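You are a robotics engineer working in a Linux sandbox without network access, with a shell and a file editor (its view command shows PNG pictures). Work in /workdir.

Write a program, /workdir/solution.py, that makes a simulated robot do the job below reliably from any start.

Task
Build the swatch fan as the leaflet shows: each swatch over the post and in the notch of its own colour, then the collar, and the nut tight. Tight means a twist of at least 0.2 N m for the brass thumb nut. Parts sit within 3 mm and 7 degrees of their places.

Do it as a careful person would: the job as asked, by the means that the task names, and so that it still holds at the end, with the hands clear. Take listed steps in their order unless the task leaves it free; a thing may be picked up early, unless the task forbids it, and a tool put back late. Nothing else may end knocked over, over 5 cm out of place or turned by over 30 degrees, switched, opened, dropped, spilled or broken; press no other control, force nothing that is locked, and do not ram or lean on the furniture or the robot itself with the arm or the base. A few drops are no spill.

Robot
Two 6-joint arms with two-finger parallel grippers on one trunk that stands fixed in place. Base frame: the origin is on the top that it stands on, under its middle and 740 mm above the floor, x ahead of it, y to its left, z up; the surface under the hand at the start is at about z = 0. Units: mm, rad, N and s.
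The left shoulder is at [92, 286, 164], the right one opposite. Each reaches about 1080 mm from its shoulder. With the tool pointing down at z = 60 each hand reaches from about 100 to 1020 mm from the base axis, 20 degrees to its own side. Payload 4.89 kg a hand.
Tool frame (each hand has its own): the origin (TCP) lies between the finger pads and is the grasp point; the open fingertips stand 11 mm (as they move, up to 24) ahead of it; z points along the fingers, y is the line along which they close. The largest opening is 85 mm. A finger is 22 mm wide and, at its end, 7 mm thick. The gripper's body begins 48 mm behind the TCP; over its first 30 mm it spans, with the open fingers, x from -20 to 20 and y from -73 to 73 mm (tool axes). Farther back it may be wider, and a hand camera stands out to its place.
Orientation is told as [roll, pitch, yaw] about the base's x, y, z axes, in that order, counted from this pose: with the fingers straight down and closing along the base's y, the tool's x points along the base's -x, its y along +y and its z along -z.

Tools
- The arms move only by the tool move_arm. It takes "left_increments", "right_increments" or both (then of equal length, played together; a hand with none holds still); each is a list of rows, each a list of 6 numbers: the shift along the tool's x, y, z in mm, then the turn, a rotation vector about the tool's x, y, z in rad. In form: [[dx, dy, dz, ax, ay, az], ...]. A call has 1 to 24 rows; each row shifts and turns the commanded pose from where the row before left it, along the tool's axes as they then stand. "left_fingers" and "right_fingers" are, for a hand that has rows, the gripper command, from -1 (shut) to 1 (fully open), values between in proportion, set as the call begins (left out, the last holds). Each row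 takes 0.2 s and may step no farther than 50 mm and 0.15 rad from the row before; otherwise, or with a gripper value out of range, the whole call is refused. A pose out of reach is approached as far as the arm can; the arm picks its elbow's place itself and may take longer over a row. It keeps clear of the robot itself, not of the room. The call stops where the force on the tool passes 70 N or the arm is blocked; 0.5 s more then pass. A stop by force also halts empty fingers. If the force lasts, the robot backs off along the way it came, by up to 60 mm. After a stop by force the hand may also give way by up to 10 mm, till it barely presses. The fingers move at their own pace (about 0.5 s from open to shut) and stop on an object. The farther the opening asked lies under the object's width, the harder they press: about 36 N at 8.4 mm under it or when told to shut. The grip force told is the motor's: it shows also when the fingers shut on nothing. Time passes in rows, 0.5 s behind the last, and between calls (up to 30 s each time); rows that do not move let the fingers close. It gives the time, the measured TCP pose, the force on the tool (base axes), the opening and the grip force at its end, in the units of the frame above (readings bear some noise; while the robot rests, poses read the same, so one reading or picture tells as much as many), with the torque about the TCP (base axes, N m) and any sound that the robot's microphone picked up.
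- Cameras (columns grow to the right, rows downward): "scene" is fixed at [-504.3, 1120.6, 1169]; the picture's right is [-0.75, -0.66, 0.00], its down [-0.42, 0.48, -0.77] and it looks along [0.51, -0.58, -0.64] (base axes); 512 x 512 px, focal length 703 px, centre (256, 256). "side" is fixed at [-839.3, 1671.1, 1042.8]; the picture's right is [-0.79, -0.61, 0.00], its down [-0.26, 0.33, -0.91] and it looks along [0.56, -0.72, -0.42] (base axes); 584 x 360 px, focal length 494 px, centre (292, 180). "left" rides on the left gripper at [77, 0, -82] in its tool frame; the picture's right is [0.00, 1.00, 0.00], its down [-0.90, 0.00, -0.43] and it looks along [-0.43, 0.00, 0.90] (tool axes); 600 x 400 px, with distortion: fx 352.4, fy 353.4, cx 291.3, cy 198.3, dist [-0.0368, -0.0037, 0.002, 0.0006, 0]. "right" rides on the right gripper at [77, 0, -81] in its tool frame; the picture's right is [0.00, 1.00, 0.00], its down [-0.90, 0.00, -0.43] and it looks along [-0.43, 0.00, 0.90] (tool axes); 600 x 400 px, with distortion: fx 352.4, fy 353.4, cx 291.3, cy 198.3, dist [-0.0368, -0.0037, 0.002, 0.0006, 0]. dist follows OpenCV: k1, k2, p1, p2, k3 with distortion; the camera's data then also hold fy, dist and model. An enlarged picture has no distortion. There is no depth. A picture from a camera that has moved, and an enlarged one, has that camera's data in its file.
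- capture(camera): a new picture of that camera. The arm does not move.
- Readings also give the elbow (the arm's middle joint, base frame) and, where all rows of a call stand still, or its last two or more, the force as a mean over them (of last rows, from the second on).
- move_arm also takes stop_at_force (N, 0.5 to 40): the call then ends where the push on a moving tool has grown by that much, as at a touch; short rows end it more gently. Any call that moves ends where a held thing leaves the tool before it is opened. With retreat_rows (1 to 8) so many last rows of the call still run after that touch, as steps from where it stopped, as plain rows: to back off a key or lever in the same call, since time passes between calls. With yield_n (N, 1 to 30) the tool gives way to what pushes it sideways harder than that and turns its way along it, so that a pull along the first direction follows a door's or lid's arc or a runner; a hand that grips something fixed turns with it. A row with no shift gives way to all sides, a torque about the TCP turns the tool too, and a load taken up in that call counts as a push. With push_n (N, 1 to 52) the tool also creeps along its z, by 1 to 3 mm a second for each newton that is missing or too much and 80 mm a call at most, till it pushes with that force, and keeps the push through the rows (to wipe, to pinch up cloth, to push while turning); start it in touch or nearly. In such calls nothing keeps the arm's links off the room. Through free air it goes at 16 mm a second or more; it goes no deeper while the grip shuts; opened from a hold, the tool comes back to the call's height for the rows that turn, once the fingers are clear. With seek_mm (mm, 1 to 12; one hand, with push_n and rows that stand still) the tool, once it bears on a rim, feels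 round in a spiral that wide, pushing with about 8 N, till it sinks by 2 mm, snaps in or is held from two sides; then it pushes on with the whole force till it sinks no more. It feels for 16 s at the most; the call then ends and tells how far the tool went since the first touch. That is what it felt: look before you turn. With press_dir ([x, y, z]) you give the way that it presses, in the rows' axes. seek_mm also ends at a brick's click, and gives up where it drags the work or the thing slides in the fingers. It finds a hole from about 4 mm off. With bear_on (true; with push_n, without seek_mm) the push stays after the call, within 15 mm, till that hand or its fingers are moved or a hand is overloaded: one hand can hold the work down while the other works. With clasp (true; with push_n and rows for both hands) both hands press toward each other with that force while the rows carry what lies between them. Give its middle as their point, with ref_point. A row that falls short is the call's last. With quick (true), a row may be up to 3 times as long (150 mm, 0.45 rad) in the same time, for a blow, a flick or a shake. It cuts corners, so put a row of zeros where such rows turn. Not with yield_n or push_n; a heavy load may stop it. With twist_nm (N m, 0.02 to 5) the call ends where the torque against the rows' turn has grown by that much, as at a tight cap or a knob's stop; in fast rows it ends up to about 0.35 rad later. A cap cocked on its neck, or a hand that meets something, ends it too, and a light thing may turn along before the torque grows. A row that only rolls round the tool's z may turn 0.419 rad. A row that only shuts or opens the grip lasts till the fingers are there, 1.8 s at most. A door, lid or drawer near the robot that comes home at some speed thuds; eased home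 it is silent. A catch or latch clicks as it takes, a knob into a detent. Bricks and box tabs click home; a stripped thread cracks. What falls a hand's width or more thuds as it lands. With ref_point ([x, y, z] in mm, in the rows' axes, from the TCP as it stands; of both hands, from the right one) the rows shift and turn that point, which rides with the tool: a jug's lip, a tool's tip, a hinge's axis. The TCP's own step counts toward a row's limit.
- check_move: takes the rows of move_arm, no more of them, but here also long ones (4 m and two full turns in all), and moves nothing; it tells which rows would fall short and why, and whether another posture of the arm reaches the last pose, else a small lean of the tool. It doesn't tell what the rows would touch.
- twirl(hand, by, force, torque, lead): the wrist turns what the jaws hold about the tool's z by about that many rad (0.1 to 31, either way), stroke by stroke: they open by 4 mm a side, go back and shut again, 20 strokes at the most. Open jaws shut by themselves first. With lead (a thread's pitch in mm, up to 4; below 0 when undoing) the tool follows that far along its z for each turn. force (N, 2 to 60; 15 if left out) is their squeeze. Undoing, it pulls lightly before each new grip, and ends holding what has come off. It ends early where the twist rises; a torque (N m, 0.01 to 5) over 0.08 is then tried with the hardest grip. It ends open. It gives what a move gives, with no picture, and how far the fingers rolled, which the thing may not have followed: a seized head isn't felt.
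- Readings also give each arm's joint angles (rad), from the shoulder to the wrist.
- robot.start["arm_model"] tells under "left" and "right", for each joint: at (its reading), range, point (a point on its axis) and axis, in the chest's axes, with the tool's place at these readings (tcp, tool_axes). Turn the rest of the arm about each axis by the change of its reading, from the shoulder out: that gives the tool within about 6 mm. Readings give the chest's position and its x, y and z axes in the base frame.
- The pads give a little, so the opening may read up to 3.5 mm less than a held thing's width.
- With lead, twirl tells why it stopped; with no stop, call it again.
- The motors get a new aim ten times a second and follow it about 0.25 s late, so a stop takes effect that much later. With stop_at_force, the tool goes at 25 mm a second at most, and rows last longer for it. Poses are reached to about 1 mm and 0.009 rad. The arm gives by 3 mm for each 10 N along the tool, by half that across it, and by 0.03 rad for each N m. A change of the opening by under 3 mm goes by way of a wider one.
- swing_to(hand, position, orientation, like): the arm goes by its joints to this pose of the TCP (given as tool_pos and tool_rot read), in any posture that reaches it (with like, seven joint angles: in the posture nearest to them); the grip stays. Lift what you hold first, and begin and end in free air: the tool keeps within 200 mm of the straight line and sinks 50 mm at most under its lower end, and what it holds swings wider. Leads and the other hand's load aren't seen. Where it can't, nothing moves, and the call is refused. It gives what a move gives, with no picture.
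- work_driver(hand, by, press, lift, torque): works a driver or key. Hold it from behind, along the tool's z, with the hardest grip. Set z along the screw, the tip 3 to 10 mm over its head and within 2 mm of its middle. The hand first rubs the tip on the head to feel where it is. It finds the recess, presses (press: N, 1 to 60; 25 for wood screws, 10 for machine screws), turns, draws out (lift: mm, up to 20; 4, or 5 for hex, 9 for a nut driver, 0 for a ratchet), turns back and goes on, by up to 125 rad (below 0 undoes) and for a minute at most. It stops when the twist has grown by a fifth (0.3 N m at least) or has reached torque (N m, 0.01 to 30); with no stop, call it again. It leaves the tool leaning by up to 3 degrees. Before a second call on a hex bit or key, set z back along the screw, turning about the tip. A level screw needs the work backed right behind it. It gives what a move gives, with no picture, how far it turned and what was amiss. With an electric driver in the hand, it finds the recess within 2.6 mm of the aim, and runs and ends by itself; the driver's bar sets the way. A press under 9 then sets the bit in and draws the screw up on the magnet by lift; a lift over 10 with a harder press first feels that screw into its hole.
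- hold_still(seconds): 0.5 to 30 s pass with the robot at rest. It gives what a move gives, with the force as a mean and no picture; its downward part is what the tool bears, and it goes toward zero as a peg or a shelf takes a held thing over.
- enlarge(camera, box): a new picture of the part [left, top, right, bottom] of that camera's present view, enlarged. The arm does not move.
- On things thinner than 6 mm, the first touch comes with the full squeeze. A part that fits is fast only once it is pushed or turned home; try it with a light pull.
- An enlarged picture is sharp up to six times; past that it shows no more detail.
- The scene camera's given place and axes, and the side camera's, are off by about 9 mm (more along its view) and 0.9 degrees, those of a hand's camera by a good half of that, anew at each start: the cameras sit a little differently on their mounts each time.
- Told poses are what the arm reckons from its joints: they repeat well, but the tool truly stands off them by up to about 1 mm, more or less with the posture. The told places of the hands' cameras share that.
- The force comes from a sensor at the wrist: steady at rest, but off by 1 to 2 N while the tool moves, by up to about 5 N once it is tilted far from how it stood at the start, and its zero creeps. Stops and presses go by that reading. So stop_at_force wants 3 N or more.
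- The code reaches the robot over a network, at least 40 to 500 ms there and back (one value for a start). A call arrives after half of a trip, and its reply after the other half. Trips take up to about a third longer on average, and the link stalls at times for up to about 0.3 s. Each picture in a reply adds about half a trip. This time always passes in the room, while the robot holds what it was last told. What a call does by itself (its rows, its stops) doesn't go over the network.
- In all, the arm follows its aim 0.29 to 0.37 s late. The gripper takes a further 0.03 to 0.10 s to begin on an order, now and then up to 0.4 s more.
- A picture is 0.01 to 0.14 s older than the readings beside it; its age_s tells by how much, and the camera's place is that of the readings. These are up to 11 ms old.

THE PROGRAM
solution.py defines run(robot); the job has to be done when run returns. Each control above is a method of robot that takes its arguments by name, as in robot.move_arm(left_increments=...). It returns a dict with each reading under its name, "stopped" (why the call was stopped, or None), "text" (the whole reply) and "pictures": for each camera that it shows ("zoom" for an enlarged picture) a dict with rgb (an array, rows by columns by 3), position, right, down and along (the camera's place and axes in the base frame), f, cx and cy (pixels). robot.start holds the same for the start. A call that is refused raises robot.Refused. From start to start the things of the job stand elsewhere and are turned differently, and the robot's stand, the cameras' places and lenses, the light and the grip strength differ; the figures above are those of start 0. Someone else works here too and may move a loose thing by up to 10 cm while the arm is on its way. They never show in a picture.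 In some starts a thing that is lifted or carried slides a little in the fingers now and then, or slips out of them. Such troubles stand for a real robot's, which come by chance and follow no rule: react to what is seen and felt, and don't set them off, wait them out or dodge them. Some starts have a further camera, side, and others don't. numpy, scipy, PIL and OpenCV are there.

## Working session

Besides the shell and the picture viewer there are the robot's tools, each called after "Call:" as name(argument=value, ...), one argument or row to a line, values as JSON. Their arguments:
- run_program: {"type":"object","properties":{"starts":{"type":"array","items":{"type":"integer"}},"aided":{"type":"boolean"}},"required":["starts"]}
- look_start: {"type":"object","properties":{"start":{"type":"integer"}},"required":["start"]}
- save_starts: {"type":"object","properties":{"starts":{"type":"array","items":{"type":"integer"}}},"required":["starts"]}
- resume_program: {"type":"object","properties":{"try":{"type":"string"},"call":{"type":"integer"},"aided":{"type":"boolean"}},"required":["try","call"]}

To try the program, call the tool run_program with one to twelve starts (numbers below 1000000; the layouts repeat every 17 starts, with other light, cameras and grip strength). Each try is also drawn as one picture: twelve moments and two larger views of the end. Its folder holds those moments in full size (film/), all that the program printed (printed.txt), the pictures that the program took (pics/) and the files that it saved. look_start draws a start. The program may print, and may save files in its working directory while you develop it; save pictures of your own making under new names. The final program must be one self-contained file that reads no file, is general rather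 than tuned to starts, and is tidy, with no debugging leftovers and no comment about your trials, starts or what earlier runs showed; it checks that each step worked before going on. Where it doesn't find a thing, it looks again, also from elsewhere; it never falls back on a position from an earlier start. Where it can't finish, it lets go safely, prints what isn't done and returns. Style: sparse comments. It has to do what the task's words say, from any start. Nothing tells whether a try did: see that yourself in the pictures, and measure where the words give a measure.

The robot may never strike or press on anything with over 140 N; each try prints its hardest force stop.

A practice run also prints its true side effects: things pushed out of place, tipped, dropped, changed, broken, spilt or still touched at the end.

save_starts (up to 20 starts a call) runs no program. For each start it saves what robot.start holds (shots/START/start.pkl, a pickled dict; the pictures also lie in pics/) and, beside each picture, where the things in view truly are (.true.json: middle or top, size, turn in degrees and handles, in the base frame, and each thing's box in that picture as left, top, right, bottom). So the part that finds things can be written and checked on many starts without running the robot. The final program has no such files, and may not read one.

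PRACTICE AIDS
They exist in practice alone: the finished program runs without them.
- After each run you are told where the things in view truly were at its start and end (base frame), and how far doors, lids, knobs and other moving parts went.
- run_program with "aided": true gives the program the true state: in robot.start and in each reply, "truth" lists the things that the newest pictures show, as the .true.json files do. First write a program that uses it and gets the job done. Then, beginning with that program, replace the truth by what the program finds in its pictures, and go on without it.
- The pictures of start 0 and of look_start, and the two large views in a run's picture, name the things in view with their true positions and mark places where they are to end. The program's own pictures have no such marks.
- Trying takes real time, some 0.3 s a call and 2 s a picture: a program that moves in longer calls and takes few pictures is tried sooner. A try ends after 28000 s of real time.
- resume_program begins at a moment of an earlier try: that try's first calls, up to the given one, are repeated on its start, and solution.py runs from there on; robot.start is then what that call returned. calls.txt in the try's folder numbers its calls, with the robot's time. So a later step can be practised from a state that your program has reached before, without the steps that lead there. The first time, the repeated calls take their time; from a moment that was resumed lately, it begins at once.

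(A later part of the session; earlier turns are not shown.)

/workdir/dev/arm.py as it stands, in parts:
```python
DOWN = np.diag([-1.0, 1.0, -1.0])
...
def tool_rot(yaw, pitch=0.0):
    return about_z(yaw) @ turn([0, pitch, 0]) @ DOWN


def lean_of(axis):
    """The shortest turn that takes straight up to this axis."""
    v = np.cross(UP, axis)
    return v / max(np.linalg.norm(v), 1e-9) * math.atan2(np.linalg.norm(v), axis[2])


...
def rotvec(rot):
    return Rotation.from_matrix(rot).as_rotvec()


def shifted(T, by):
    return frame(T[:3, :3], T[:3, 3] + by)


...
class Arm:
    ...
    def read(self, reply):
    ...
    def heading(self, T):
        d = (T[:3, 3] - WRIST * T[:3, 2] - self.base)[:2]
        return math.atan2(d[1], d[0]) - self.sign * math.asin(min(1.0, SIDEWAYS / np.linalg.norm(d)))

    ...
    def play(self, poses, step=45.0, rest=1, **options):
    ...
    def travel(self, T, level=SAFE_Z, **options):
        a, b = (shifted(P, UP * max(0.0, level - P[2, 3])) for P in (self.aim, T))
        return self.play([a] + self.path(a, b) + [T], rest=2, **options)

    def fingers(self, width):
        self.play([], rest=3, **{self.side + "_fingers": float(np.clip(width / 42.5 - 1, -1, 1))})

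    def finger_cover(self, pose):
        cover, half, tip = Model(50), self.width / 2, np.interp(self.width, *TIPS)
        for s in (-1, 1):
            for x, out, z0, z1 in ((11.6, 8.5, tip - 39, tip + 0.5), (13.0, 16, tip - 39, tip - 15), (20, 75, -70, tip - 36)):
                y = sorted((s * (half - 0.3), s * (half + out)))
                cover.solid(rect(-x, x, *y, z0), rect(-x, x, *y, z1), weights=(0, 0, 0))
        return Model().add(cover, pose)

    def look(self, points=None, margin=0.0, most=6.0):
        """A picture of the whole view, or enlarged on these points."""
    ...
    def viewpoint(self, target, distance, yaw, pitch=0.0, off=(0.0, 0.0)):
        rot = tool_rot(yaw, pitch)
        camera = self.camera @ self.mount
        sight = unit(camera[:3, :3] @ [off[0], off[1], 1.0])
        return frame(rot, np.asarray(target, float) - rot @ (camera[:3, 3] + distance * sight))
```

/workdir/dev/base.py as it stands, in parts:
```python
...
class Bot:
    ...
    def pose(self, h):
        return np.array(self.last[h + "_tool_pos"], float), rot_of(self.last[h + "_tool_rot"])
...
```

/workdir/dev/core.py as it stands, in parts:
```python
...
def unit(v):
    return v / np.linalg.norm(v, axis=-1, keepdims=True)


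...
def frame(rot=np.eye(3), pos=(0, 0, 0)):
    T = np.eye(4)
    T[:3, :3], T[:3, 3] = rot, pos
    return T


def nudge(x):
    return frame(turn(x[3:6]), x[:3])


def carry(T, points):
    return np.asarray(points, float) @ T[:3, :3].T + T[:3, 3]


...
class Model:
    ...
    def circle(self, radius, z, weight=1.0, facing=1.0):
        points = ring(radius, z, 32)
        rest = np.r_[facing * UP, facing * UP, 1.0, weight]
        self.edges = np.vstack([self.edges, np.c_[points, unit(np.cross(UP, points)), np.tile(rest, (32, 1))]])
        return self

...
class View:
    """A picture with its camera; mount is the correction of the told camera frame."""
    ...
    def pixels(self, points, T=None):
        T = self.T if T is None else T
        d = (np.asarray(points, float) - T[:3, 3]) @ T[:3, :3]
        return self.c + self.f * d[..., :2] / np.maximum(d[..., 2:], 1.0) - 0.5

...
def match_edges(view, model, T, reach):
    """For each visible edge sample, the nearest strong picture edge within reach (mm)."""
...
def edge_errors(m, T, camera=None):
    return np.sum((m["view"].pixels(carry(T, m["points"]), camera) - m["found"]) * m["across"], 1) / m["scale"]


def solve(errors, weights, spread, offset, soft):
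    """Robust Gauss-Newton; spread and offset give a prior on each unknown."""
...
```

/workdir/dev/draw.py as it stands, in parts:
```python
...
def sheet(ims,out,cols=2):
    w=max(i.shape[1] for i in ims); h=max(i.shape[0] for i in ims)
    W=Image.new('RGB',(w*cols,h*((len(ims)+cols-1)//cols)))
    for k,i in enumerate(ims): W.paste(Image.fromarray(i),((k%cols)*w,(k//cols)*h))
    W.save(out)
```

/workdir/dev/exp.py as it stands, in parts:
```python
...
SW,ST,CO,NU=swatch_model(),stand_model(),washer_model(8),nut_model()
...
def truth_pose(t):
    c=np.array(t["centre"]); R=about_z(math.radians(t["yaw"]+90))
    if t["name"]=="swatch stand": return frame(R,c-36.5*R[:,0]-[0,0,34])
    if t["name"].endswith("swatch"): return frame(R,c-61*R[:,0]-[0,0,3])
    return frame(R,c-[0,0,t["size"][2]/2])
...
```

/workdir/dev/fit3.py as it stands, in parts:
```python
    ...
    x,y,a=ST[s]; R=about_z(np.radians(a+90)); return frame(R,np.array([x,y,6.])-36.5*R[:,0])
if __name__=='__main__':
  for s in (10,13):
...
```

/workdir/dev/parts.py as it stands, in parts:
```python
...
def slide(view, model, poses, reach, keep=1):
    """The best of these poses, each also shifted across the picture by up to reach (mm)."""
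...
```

```bash
cd /workdir; cat > solution.py <<'E'
exec(open("/workdir/dev/exp.py").read())
def run(robot):
    truth={t["name"]:truth_pose(t) for t in robot.start["truth"]}
    arms={s:Arm(robot,s) for s in ("left","right")}
    S=truth["swatch stand"]; out={"stand":S}
    for side,a in arms.items():
        rec=out[side]=dict(fingers=[],views=[],camera=a.camera)
        for w in (85,45,22):
            a.fingers(w); a.play([],rest=3)
            for s in ((-1,),(1,),(-1,1)) if w==85 else ((-1,1),):
                pts=[[x,k*(w/2+y),z] for k in s for x in (-11,11) for y in (0,8) for z in (-27,11 if w==85 else 23)]
                v=a.look(carry(a.pose,pts),8); rec["fingers"].append((a.width,v.pic,v.tool))
        a.fingers(85)
    for side,a in arms.items():
        rec=out[side]; o=arms["left" if side=="right" else "right"]
        o.travel(frame(tool_rot(-o.sign*0.5),[420,-o.sign*480,220]))
        top=carry(S,[0,0,68]); h=a.heading(frame(DOWN,top))
        def shot(st,T):
            ok=a.travel(T,level=100); a.play([],rest=2)
            v=a.look(carry(S,[[0,0,10],[0,0,68]]),30); rec["views"].append((st,v.pic,v.tool,a.width)); print(side,st,ok,a.pose[:3,3])
        for st,(up,tws) in enumerate(((30,(-2.4,-.8,.8,2.4)),(170,(2.4,.8,-.8,-2.4)))):
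            for tw in tws: shot(st,frame(tool_rot(h+tw),top+[0,0,up]))
        for st,(tw,pitch,dist,off) in enumerate([(0,0,190,(.45,-.25)),(0,0,190,(-.45,-.25)),(1.5,-.45,190,(0,-.1)),(1.5,.25,190,(0,-.1)),(-1.5,.25,190,(0,-.1)),(-1.5,-.45,190,(0,-.1))]):
            shot(st+2,a.viewpoint(top,dist,h+tw,pitch,off))
    pickle.dump(out,open("data.pkl","wb"))
E
sed -i 's/TIPS = .*/TIPS = [0, 22, 30, 60, 85], [23.0, 23.0, 22.5, 17.8, 11.0]/' dev/arm.py
```

```text
(no output)
```

Call:
run_program(
  starts=[5,1,8,12],
  aided=true,
)

```text
start 5: the program ran to its end; ended at 186 s after 114 calls; force stops 0; side effects: none; picture: runs/009_start5/film.png
truly, at the start (base frame, mm): swatch stand middle [327.0, 49.0, 40.0], turned -6.0 degrees; red swatch middle [399.0, -220.0, 18.0], turned -90.0 degrees; orange swatch middle [399.0, 220.0, 18.0], turned -90.0 degrees; yellow swatch middle [399.0, -340.0, 18.0], turned -90.0 degrees; green swatch middle [399.0, 280.0, 18.0], turned -90.0 degrees; blue swatch middle [399.0, -280.0, 18.0], turned -90.0 degrees; purple swatch middle [399.0, 160.0, 18.0], turned -90.0 degrees; steel collar middle [458.0, 51.0, 10.0], turned 171.0 degrees; brass thumb nut middle [140.0, -57.0, 7.0], turned 131.0 degrees; grey work board middle [368.0, -30.0, 8.0], turned -90.0 degrees; swatch fan leaflet middle [635.0, 5.0, 133.0], turned -89.0 degrees
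truly, at the end (base frame, mm): swatch stand middle [327.0, 49.0, 40.0], turned -6.0 degrees; red swatch middle [399.0, -220.0, 18.0], turned -90.0 degrees; orange swatch middle [399.0, 220.0, 18.0], turned -90.0 degrees; yellow swatch middle [399.0, -340.0, 18.0], turned -90.0 degrees; green swatch middle [399.0, 280.0, 18.0], turned -90.0 degrees; blue swatch middle [399.0, -280.0, 18.0], turned -90.0 degrees; purple swatch middle [399.0, 160.0, 18.0], turned -90.0 degrees; steel collar middle [458.0, 51.0, 10.0], turned 171.0 degrees; brass thumb nut middle [140.0, -57.0, 7.0], turned 131.0 degrees; grey work board middle [368.0, -30.0, 8.0], turned -90.0 degrees; swatch fan leaflet middle [635.0, 5.0, 133.0], turned -89.0 degrees; folded purple t-shirt middle [272.0, 758.0, 29.0], turned -89.0 degrees; folded purple t-shirt middle [279.0, 761.0, 9.0], turned -91.0 degrees
left 0 True [322.62  13.66 103.6 ]
left 0 True [322.2   12.69 103.99]
left 0 True [323.25  12.43 103.66]
left 0 True [323.55  13.35 103.35]
left 1 True [323.63  13.25 243.56]
left 1 True [323.41  12.24 243.18]
left 1 True [322.45  12.66 243.63]
left 1 True [323.1   13.23 243.11]
left 2 True [304.76 -72.91 163.86]
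left 3 True [403.99  41.64 163.63]
left 4 True [301.92  -9.79 167.49]
left 5 True [350.29  38.4  165.62]
left 6 True [299.47 -15.62 165.65]
left 7 True [340.67  38.55 167.62]
right 0 True [322.64  13.91 105.03]
right 0 True [322.84  12.6  104.53]
right 0 True [323.93  12.82 104.34]
right 0 True [323.85  14.24 104.45]
right 1 True [323.28  14.   244.43]
right 1 True [323.98  12.75 244.67]
right 1 True [322.88  12.61 244.46]
right 1 True [322.51  13.65 244.46]
right 2 True [406.94 -14.55 162.74]
right 3 True [302.63  95.68 162.86]
right 4 True [343.5   -9.67 166.87]
right 5 True [302.62  41.69 165.56]
right 6 True [348.26 -12.14 165.67]
right 7 True [300.46  33.26 167.46]

start 1: the program ran to its end; ended at 192 s after 114 calls; force stops 0; side effects: none; picture: runs/009_start1/film.png
truly, at the start (base frame, mm): swatch stand middle [404.0, -21.0, 40.0], turned 105.0 degrees; red swatch middle [375.0, -218.0, 18.0], turned -90.0 degrees; orange swatch middle [371.0, 222.0, 18.0], turned -90.0 degrees; yellow swatch middle [375.0, -338.0, 18.0], turned -90.0 degrees; green swatch middle [371.0, 282.0, 18.0], turned -90.0 degrees; blue swatch middle [375.0, -278.0, 18.0], turned -90.0 degrees; purple swatch middle [372.0, 162.0, 18.0], turned -90.0 degrees; steel collar middle [214.0, 26.0, 10.0], turned -146.0 degrees; brass thumb nut middle [207.0, -39.0, 13.0], turned 61.0 degrees; swatch fan leaflet middle [628.0, 39.0, 133.0], turned -89.0 degrees; grey work board middle [342.0, -28.0, 8.0], turned -90.0 degrees
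truly, at the end (base frame, mm): swatch stand middle [404.0, -21.0, 40.0], turned 105.0 degrees; red swatch middle [375.0, -218.0, 18.0], turned -90.0 degrees; orange swatch middle [371.0, 222.0, 18.0], turned -90.0 degrees; yellow swatch middle [375.0, -338.0, 18.0], turned -90.0 degrees; green swatch middle [371.0, 282.0, 18.0], turned -90.0 degrees; blue swatch middle [375.0, -278.0, 18.0], turned -90.0 degrees; purple swatch middle [372.0, 162.0, 18.0], turned -90.0 degrees; steel collar middle [214.0, 26.0, 10.0], turned -146.0 degrees; brass thumb nut middle [207.0, -39.0, 13.0], turned 61.0 degrees; grey work board middle [342.0, -28.0, 8.0], turned -90.0 degrees; swatch fan leaflet middle [628.0, 39.0, 133.0], turned -89.0 degrees; folded purple t-shirt middle [271.0, 758.0, 29.0], turned -89.0 degrees
left 0 True [440.96 -12.43 104.9 ]
left 0 True [440.46 -11.29 104.37]
left 0 True [439.61 -12.01 104.47]
left 0 True [439.95 -12.67 104.13]
left 1 True [439.94 -12.77 244.53]
left 1 True [439.21 -11.94 243.96]
left 1 True [440.02 -11.53 244.67]
left 1 True [440.64 -12.18 244.82]
left 2 True [430.49 -96.68 164.83]
left 3 True [517.58  26.83 164.81]
left 4 True [419.07 -37.25 167.05]
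left 5 True [461.65  15.12 167.29]
left 6 True [422.61 -42.78 166.8 ]
left 7 True [458.4   16.08 167.54]
right 0 True [440.65 -12.55 103.39]
right 0 True [439.55 -11.55 103.56]
right 0 True [438.66 -12.5  103.45]
right 0 True [440.22 -12.98 103.76]
right 1 True [440.   -13.33 244.32]
right 1 True [438.72 -12.55 243.66]
right 1 True [439.42 -11.34 243.62]
right 1 True [440.88 -12.06 243.43]
right 2 True [514.43 -51.86 162.08]
right 3 True [431.53  75.83 161.25]
right 4 True [453.64 -40.54 165.6 ]
right 5 True [420.76  17.38 164.05]
right 6 True [463.41 -39.43 164.55]
right 7 True [423.12  13.45 166.27]

start 8: the program ran to its end; ended at 184 s after 114 calls; force stops 0; side effects: none; picture: runs/009_start8/film.png
truly, at the start (base frame, mm): swatch stand middle [378.0, -18.0, 40.0], turned 180.0 degrees; red swatch middle [385.0, -266.0, 18.0], turned -92.0 degrees; orange swatch middle [401.0, 174.0, 18.0], turned -92.0 degrees; yellow swatch middle [381.0, -386.0, 18.0], turned -92.0 degrees; green swatch middle [403.0, 234.0, 18.0], turned -92.0 degrees; blue swatch middle [383.0, -326.0, 18.0], turned -92.0 degrees; purple swatch middle [398.0, 114.0, 18.0], turned -92.0 degrees; steel collar middle [482.0, 295.0, 10.0], turned 97.0 degrees; brass thumb nut middle [249.0, -132.0, 13.0], turned -165.0 degrees; grey work board middle [361.0, -75.0, 8.0], turned -92.0 degrees; swatch fan leaflet middle [643.0, -66.0, 133.0], turned -90.0 degrees
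truly, at the end (base frame, mm): swatch stand middle [378.0, -18.0, 40.0], turned 180.0 degrees; red swatch middle [385.0, -266.0, 18.0], turned -92.0 degrees; orange swatch middle [401.0, 174.0, 18.0], turned -92.0 degrees; yellow swatch middle [381.0, -386.0, 18.0], turned -92.0 degrees; green swatch middle [403.0, 234.0, 18.0], turned -92.0 degrees; blue swatch middle [383.0, -326.0, 18.0], turned -92.0 degrees; purple swatch middle [398.0, 114.0, 18.0], turned -92.0 degrees; steel collar middle [482.0, 295.0, 10.0], turned 97.0 degrees; brass thumb nut middle [249.0, -132.0, 13.0], turned -165.0 degrees; grey work board middle [361.0, -75.0, 8.0], turned -92.0 degrees; swatch fan leaflet middle [643.0, -66.0, 133.0], turned -90.0 degrees; folded purple t-shirt middle [272.0, 708.0, 29.0], turned -89.0 degrees; folded purple t-shirt middle [279.0, 711.0, 9.0], turned -91.0 degrees
left 0 True [378.1   17.36 103.38]
left 0 True [378.52  17.85 103.74]
left 0 True [378.12  18.3  103.67]
left 0 True [377.22  17.66 103.73]
left 1 True [376.84  17.95 243.92]
left 1 True [377.57  18.45 243.72]
left 1 True [378.61  18.   243.55]
left 1 True [378.05  16.93 243.86]
left 2 True [367.37 -67.28 164.05]
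left 3 True [457.59  54.48 164.39]
left 4 True [357.26  -5.24 168.21]
left 5 True [400.85  46.07 166.15]
left 6 True [358.67 -13.91 166.05]
left 7 True [395.29  42.93 168.33]
right 0 True [378.08  17.21 104.23]
right 0 True [377.81  18.69 103.89]
right 0 True [376.54  18.54 103.51]
right 0 True [376.7   16.71 104.27]
right 1 True [376.9   17.09 243.87]
right 1 True [376.53  18.27 244.04]
right 1 True [377.81  18.24 243.54]
right 1 True [377.6   17.29 243.94]
right 2 True [458.7  -11.55 162.41]
right 3 True [361.2 104.4 162.1]
right 4 True [393.75  -7.61 166.4 ]
right 5 True [355.37  46.84 163.9 ]
right 6 True [404.26  -7.96 163.33]
right 7 True [358.27  39.7  166.47]

start 12: the program ran to its end; ended at 182 s after 114 calls; force stops 0; side effects: none; picture: runs/009_start12/film.png
truly, at the start (base frame, mm): swatch stand middle [297.0, 10.0, 40.0], turned 30.0 degrees; red swatch middle [337.0, -214.0, 18.0], turned -88.0 degrees; orange swatch middle [322.0, 226.0, 18.0], turned -88.0 degrees; yellow swatch middle [341.0, -334.0, 18.0], turned -88.0 degrees; green swatch middle [320.0, 286.0, 18.0], turned -88.0 degrees; blue swatch middle [339.0, -274.0, 18.0], turned -88.0 degrees; purple swatch middle [324.0, 166.0, 18.0], turned -88.0 degrees; steel collar middle [154.0, 181.0, 10.0], turned 140.0 degrees; brass thumb nut middle [393.0, -173.0, 13.0], turned -13.0 degrees; swatch fan leaflet middle [593.0, -76.0, 133.0], turned -91.0 degrees; grey work board middle [299.0, -25.0, 8.0], turned -88.0 degrees
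truly, at the end (base frame, mm): swatch stand middle [297.0, 10.0, 40.0], turned 30.0 degrees; red swatch middle [337.0, -214.0, 18.0], turned -88.0 degrees; orange swatch middle [322.0, 226.0, 18.0], turned -88.0 degrees; yellow swatch middle [341.0, -334.0, 18.0], turned -88.0 degrees; green swatch middle [320.0, 286.0, 18.0], turned -88.0 degrees; blue swatch middle [339.0, -274.0, 18.0], turned -88.0 degrees; purple swatch middle [324.0, 166.0, 18.0], turned -88.0 degrees; brass thumb nut middle [393.0, -173.0, 13.0], turned -13.0 degrees; grey work board middle [299.0, -25.0, 8.0], turned -88.0 degrees; swatch fan leaflet middle [593.0, -76.0, 133.0], turned -91.0 degrees; folded purple t-shirt middle [222.0, 758.0, 29.0], turned -89.0 degrees; folded purple t-shirt middle [229.0, 761.0, 9.0], turned -91.0 degrees
left 0 True [314.24 -21.5  104.01]
left 0 True [315.14 -22.15 104.26]
left 0 True [315.95 -21.16 103.98]
left 0 True [315.03 -20.68 104.52]
left 1 True [314.93 -20.89 243.81]
left 1 True [315.86 -21.6  244.28]
left 1 True [315.25 -22.57 244.08]
left 1 True [314.62 -22.19 244.23]
left 2 True [ 292.32 -106.39  164.11]
left 3 True [399.91   0.6  164.61]
left 4 True [291.69 -41.82 168.46]
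left 5 True [343.06   3.65 166.02]
left 6 True [290.52 -51.36 165.55]
left 7 True [334.8    0.69 168.57]
right 0 True [314.62 -20.92 103.67]
right 0 True [315.19 -21.01 103.37]
right 0 True [315.03 -20.59 103.93]
right 0 True [314.45 -20.49 103.68]
right 1 True [314.15 -20.62 244.18]
right 1 True [314.95 -20.61 243.84]
right 1 True [315.32 -21.06 243.82]
right 1 True [314.89 -21.25 243.7 ]
right 2 True [397.27 -50.48 162.04]
right 3 True [296.85  64.26 162.06]
right 4 True [332.55 -44.32 166.65]
right 5 True [292.42   8.79 164.42]
right 6 True [340.23 -47.12 163.43]
right 7 True [293.35  -0.19 166.6 ]
```

```bash
cd /workdir; cat > /tmp/f1.py <<'E'
exec(open("/workdir/dev/exp.py").read())
ims=[]
for s,side in ((5,"right"),(1,"left")):
    d=pickle.load(open(f"runs/009_start{s}/data.pkl","rb"))
    for w,pic,tool in d[side]["fingers"]:
        print(w,pic["f"]); 
        ims.append((255*(pic["rgb"]/255.)**0.6).astype(np.uint8))
sheet(ims[:2]+ims[3:5]+ims[5:7]+ims[8:10],"/tmp/a.png",2)
E
python3 /tmp/f1.py
```

```text
85.3 635.2
85.3 633.7
85.3 398.7
45.2 586.0
22.1 586.0
85.1 614.8
85.1 613.4
85.1 385.6
45.2 568.8
22.4 568.8
```

View /tmp/a.png

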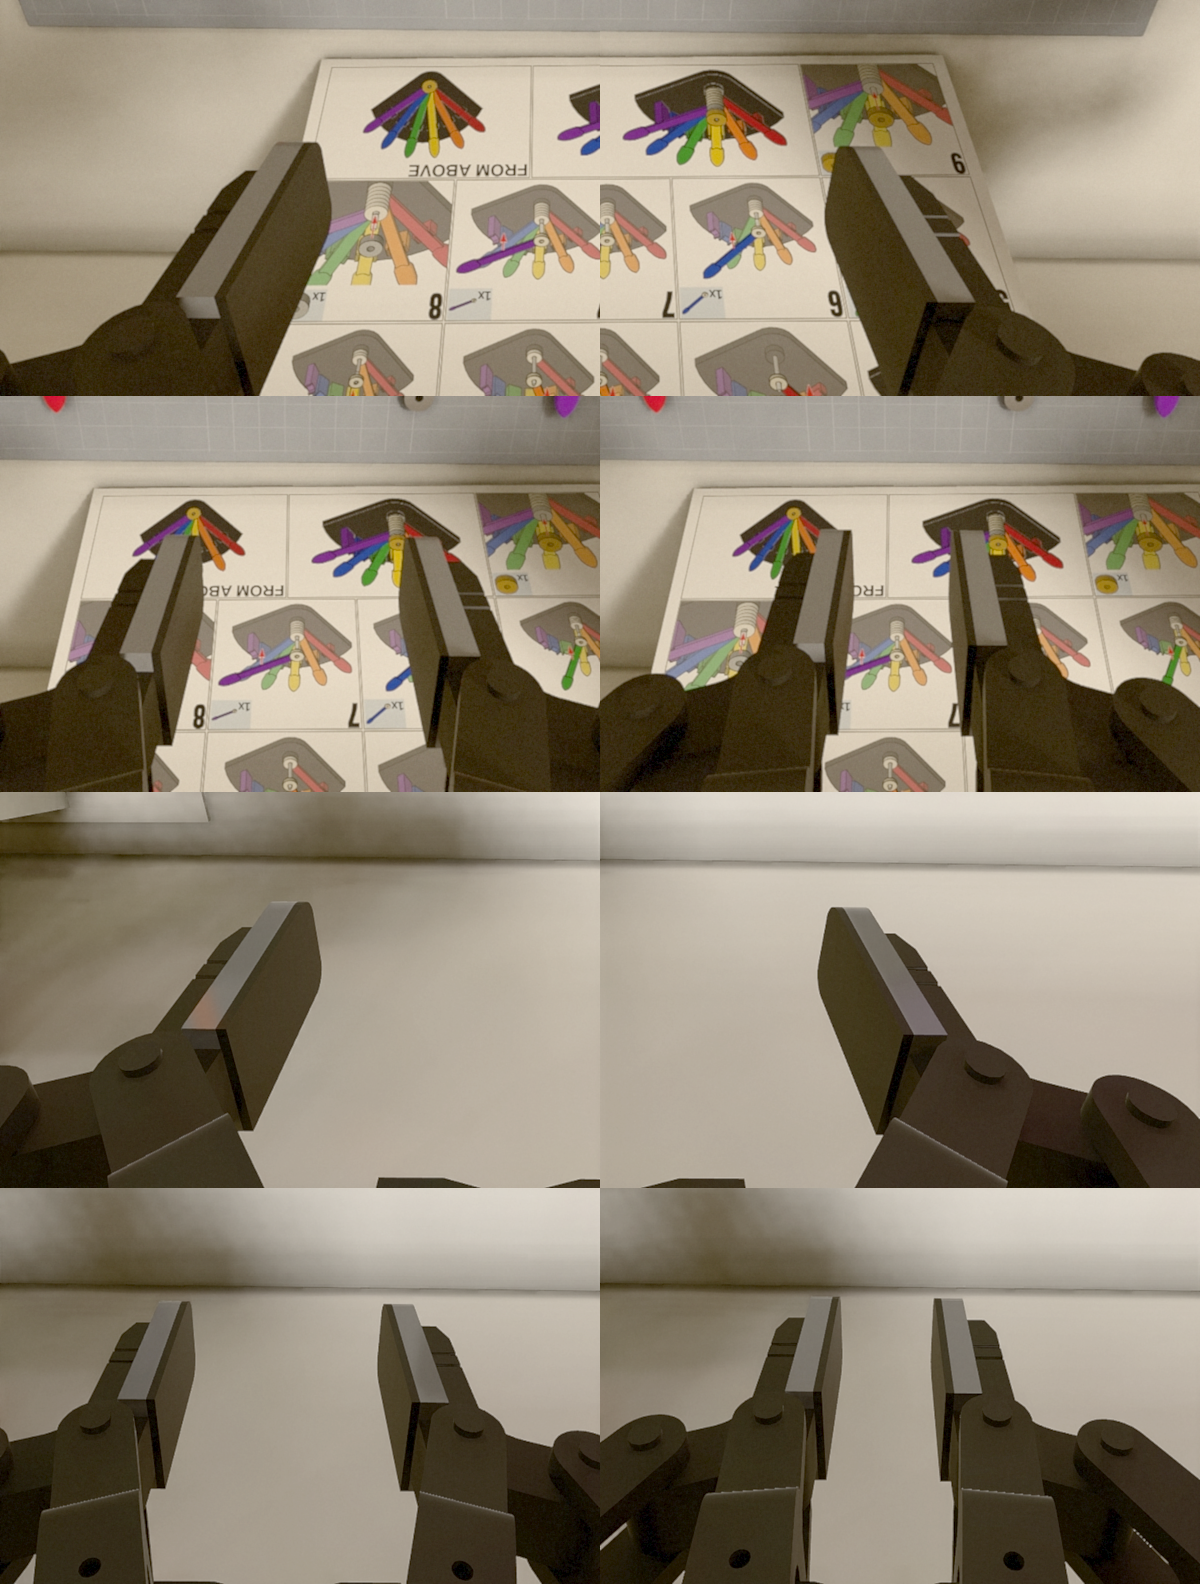

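```bash
cd /workdir; cat > dev/bundle.py <<'E'
exec(open("/workdir/dev/exp.py").read())
def bundle(views,st,model,seen,mount,sig=0.5):
    n=max(st)+1
    spread=np.r_[6,6,12,.015,.015,.015,20,20,20,.1,.1,.1,np.full(3*n,sig)]
    P=seen[0]; off=np.zeros((n,3))
    matches=[match_edges(v,model,T,0.5) for v,T in zip(views,seen)]
    for soft,reach in ((20,0),(5,0),(1,0),(.4,0),(.25,.6),(.15,.4),(.15,.4),(.15,.4)):
        for v in views: v.T=v.told@mount
        if reach: matches=[match_edges(v,model,shifted(P,off[s]),reach) for v,s in zip(views,st)]
        def errors(x):
            return np.concatenate([edge_errors(m,shifted(P@nudge(x[6:]),off[s]+x[12+3*s:15+3*s]),m["view"].told@mount@nudge(x)) for m,s in zip(matches,st)])
        w=np.concatenate([m["weight"] for m in matches])
        x=solve(errors,w*max(1,4*soft)**2*0.1,spread,np.r_[mount[:3,3],rotvec(mount[:3,:3]),np.zeros(6),off.ravel()],soft)
        sc=np.median(np.abs(errors(x))[w>.2])
        mount=mount@nudge(x); P=P@nudge(x[6:]); off=off+x[12:].reshape(-1,3)
    for v in views: v.T=v.told@mount
    return mount,P,off,sc
if __name__=="__main__":
  res={}
  for s in (5,1,8,12):
    d=pickle.load(open(f"runs/009_start{s}/data.pkl","rb"))
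    for side in ("left","right"):
        V=[];seen=[];st=[]
        for k,pic,tool,w in d[side]["views"]:
            v=View(pic); a=Arm.__new__(Arm); a.width=w; v.cover=a.finger_cover(tool)
            T0=d["stand"]
            c=slide(v,ST,[shifted(T0,unit(T0[:3,3]-v.eye)*e) for e in range(-18,19,6)],15)[0]
            T,q=fit([v],ST,c,[5,5,10,.03,.03,.05]); V.append(v); seen.append(T); st.append(k)
        mount,P,off,sc=bundle(V,st,ST,seen,np.eye(4))
        print(s,side,"mount",mount[:3,3],np.degrees(rotvec(mount[:3,:3])),"stand-truth",P[:3,3]-T0[:3,3],np.degrees(lean_of(P[:3,2])),round(sc,3))
        print("   off",off.ravel())
        r=[]
        for v,k in zip(V,st):
            T,q=fit([v],ST,shifted(P,off[k]),[1,1,.01,1e-4,1e-4,1e-4],reaches=(.6,.4,.3)); r.append((T[:3,3]-P[:3,3]-off[k])[:2])
        print("   res",np.array(r[:8]).ravel())
        res[s,side]=mount
  pickle.dump(res,open("dev/mounts009.pkl","wb"))
E
time python3 dev/bundle.py
```

```text
5 left mount [ 1.29 -1.57 -4.48] [-0.04  0.38  0.39] stand-truth [-0.1   0.74 -0.37] [-0.03 -0.06  0.  ] 0.058
   off [ 0.04  0.01  0.02  0.04 -0.04  0.02 -0.11  0.04  0.07  0.1   0.15 -0.04 -0.01 -0.06 -0.04 -0.09 -0.07  0.01  0.09 -0.07  0.   -0.07  0.03 -0.05]
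   res [-0.17  0.09  0.04 -0.05  0.03  0.   -0.02 -0.12  0.    0.    0.12  0.01 -0.08  0.11  0.01 -0.06]
5 right mount [ 0.43 -1.97 -6.82] [-0.09  0.18 -0.55] stand-truth [0.39 0.65 1.23] [-0.01 -0.07  0.  ] 0.077
   off [-0.08 -0.05 -0.05  0.17  0.08  0.03  0.15 -0.    0.01 -0.03  0.04  0.01 -0.17 -0.12 -0.04 -0.    0.05  0.02 -0.08 -0.05  0.01  0.04  0.04  0.01]
   res [ 0.16  0.07  0.11 -0.1  -0.22  0.05  0.06  0.05 -0.06 -0.04  0.04 -0.12  0.05  0.02 -0.03  0.1 ]
1 left mount [  1.39   4.37 -13.06] [-0.14  0.55 -0.7 ] stand-truth [ 0.56 -1.25 -0.41] [-0.12  0.02  0.  ] 0.077
   off [ 0.14  0.15 -0.04 -0.05 -0.18  0.02  0.04 -0.04  0.01  0.16  0.19 -0.02 -0.04  0.03 -0.05 -0.15 -0.06 -0.01 -0.11 -0.04  0.02 -0.   -0.05  0.06]
   res [-0.37 -0.02  0.03  0.04 -0.2  -0.1   0.02  0.08 -0.01 -0.02 -0.07 -0.04  0.03 -0.15  0.15  0.19]
1 right mount [ 1.82 -0.16 -7.93] [0.02 0.31 0.12] stand-truth [-1.32 -2.22  1.11] [-0.35  0.14  0.  ] 0.074
   off [-0.1   0.44 -0.03 -0.27 -0.43  0.01 -0.08 -0.12 -0.01 -0.02  0.14 -0.   -0.08 -0.14 -0.13  0.18  0.13  0.02 -0.04 -0.14  0.01  0.42  0.11  0.13]
   res [ 0.18 -0.15  0.04 -0.03 -0.11 -0.13  0.01  0.09 -0.07  0.01 -0.01 -0.04 -0.09 -0.11  0.05  0.06]
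8 left mount [ 2.73  1.27 -1.53] [-0.11 -0.17 -0.6 ] stand-truth [ 0.16 -0.12  0.25] [ 0.01  0.02 -0.  ] 0.064
   off [-0.07  0.   -0.1  -0.07  0.09  0.01 -0.01  0.    0.01  0.08  0.05  0.04  0.03  0.04 -0.07  0.05 -0.09  0.01 -0.09 -0.04  0.03  0.09 -0.06  0.08]
   res [ 0.17  0.2   0.01  0.03  0.16 -0.11 -0.06  0.02 -0.02 -0.01  0.01  0.04 -0.   -0.05  0.2  -0.02]
8 right mount [-4.25 -1.96 -2.6 ] [ 0.16 -0.03  0.38] stand-truth [ 0.02 -0.25  0.75] [ 0.07 -0.    0.  ] 0.07
   off [-0.04 -0.06 -0.06  0.11  0.17  0.03  0.07 -0.11 -0.03 -0.05  0.15  0.01 -0.1  -0.03  0.09 -0.03 -0.05  0.03  0.12 -0.01  0.03 -0.07 -0.06 -0.1 ]
   res [-0.02 -0.05 -0.09  0.09  0.05 -0.04 -0.16 -0.14  0.06  0.03 -0.03  0.02  0.1  -0.07 -0.02  0.11]
12 left mount [-0.31 -4.37 -1.56] [ 0.08 -0.21  0.29] stand-truth [ 0.02  0.89 -0.22] [ 0.06 -0.07  0.  ] 0.055
   off [ 0.02 -0.09  0.05  0.06  0.06  0.02 -0.1  -0.1  -0.03  0.09  0.11 -0.03  0.17 -0.08 -0.01 -0.18  0.18  0.01  0.08 -0.24  0.02 -0.14  0.17 -0.04]
   res [-0.06  0.02  0.02  0.03  0.02 -0.02  0.01 -0.04  0.01 -0.01 -0.01  0.02 -0.02 -0.02  0.22 -0.02]
12 right mount [0.82 1.55 8.75] [-0.29 -0.4   0.05] stand-truth [-1.02  0.78  0.92] [-0.01  0.03  0.  ] 0.048
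   off [ 0.04  0.01 -0.08  0.01  0.02  0.06  0.21 -0.15 -0.08 -0.13  0.1  -0.05  0.04  0.13  0.05 -0.21  0.04  0.03  0.03 -0.13  0.01  0.02 -0.02  0.04]
   res [ 0.07  0.13 -0.01 -0.02  0.   -0.05 -0.08  0.04 -0.05  0.01  0.   -0.14  0.01  0.04  0.01 -0.03]
real	0m48.583s
user	0m49.674s
sys	0m0.284s
```

```bash
cd /workdir; cat > /tmp/f2.py <<'E'
exec(open("/workdir/dev/exp.py").read())
mounts=pickle.load(open("dev/mounts009.pkl","rb"))
def tip(w,t0): return t0+math.sqrt(57.5**2-(w/2-6.6)**2)-44.9
def segs(w,p,s):
    a,b,c,h,t0,L,r=p; t=tip(w,t0); y=lambda d:s*(w/2+d)
    return {"inner":([h,y(b),t-L+2],[h,y(b),t-r-1]),"outer":([h,y(c),t-L+2],[h,y(c),t-r-1]),"rear":([h,y(b+.5),t-L],[h,y(c-.5),t-L]),
      "far":([-h,y(a),t-L+2],[-h,y(a),t-r-1]),"end":([h-r-.5,y(a),t],[-h+r+.5,y(a),t]),"tipf":([h-r+r*.82,y(.3),t-r+r*.57],[h-r+r*.82,y(c-.5),t-r+r*.57])}
p=[0,1.5,7.0,11,11,37.5,3]
ims=[]
for s,side in ((1,"left"),(5,"right")):
    d=pickle.load(open(f"runs/009_start{s}/data.pkl","rb"))
    for w,pic,tool in [d[side]["fingers"][i] for i in (0,1,4)]:
        v=View(pic,mounts[s,side]); im=cv2.resize((255*(v.rgb/255.)**.6).astype(np.uint8),None,fx=3,fy=3,interpolation=cv2.INTER_CUBIC)
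        allp=[]
        for k in (-1,1):
            for n,(A,B) in segs(w,p,k).items():
                P=np.linspace(A,B,8); px=(v.pixels(carry(tool,P))+.5)*3-.5
                for u,vv in px: cv2.circle(im,(int(u*16),int(vv*16)),24,(0,255,0),-1,cv2.LINE_AA,4)
                allp+= [q for q in px if 0<q[0]<1800]
        c=np.mean(allp,0).astype(int); x0=np.clip(c[0]-330,0,1800-660); y0=np.clip(c[1]-380,0,1188-800)
        ims.append(im[y0:y0+800,x0:x0+660])
sheet(ims,"/tmp/a.png",3)
E
python3 /tmp/f2.py
```

```text
(no output)
```

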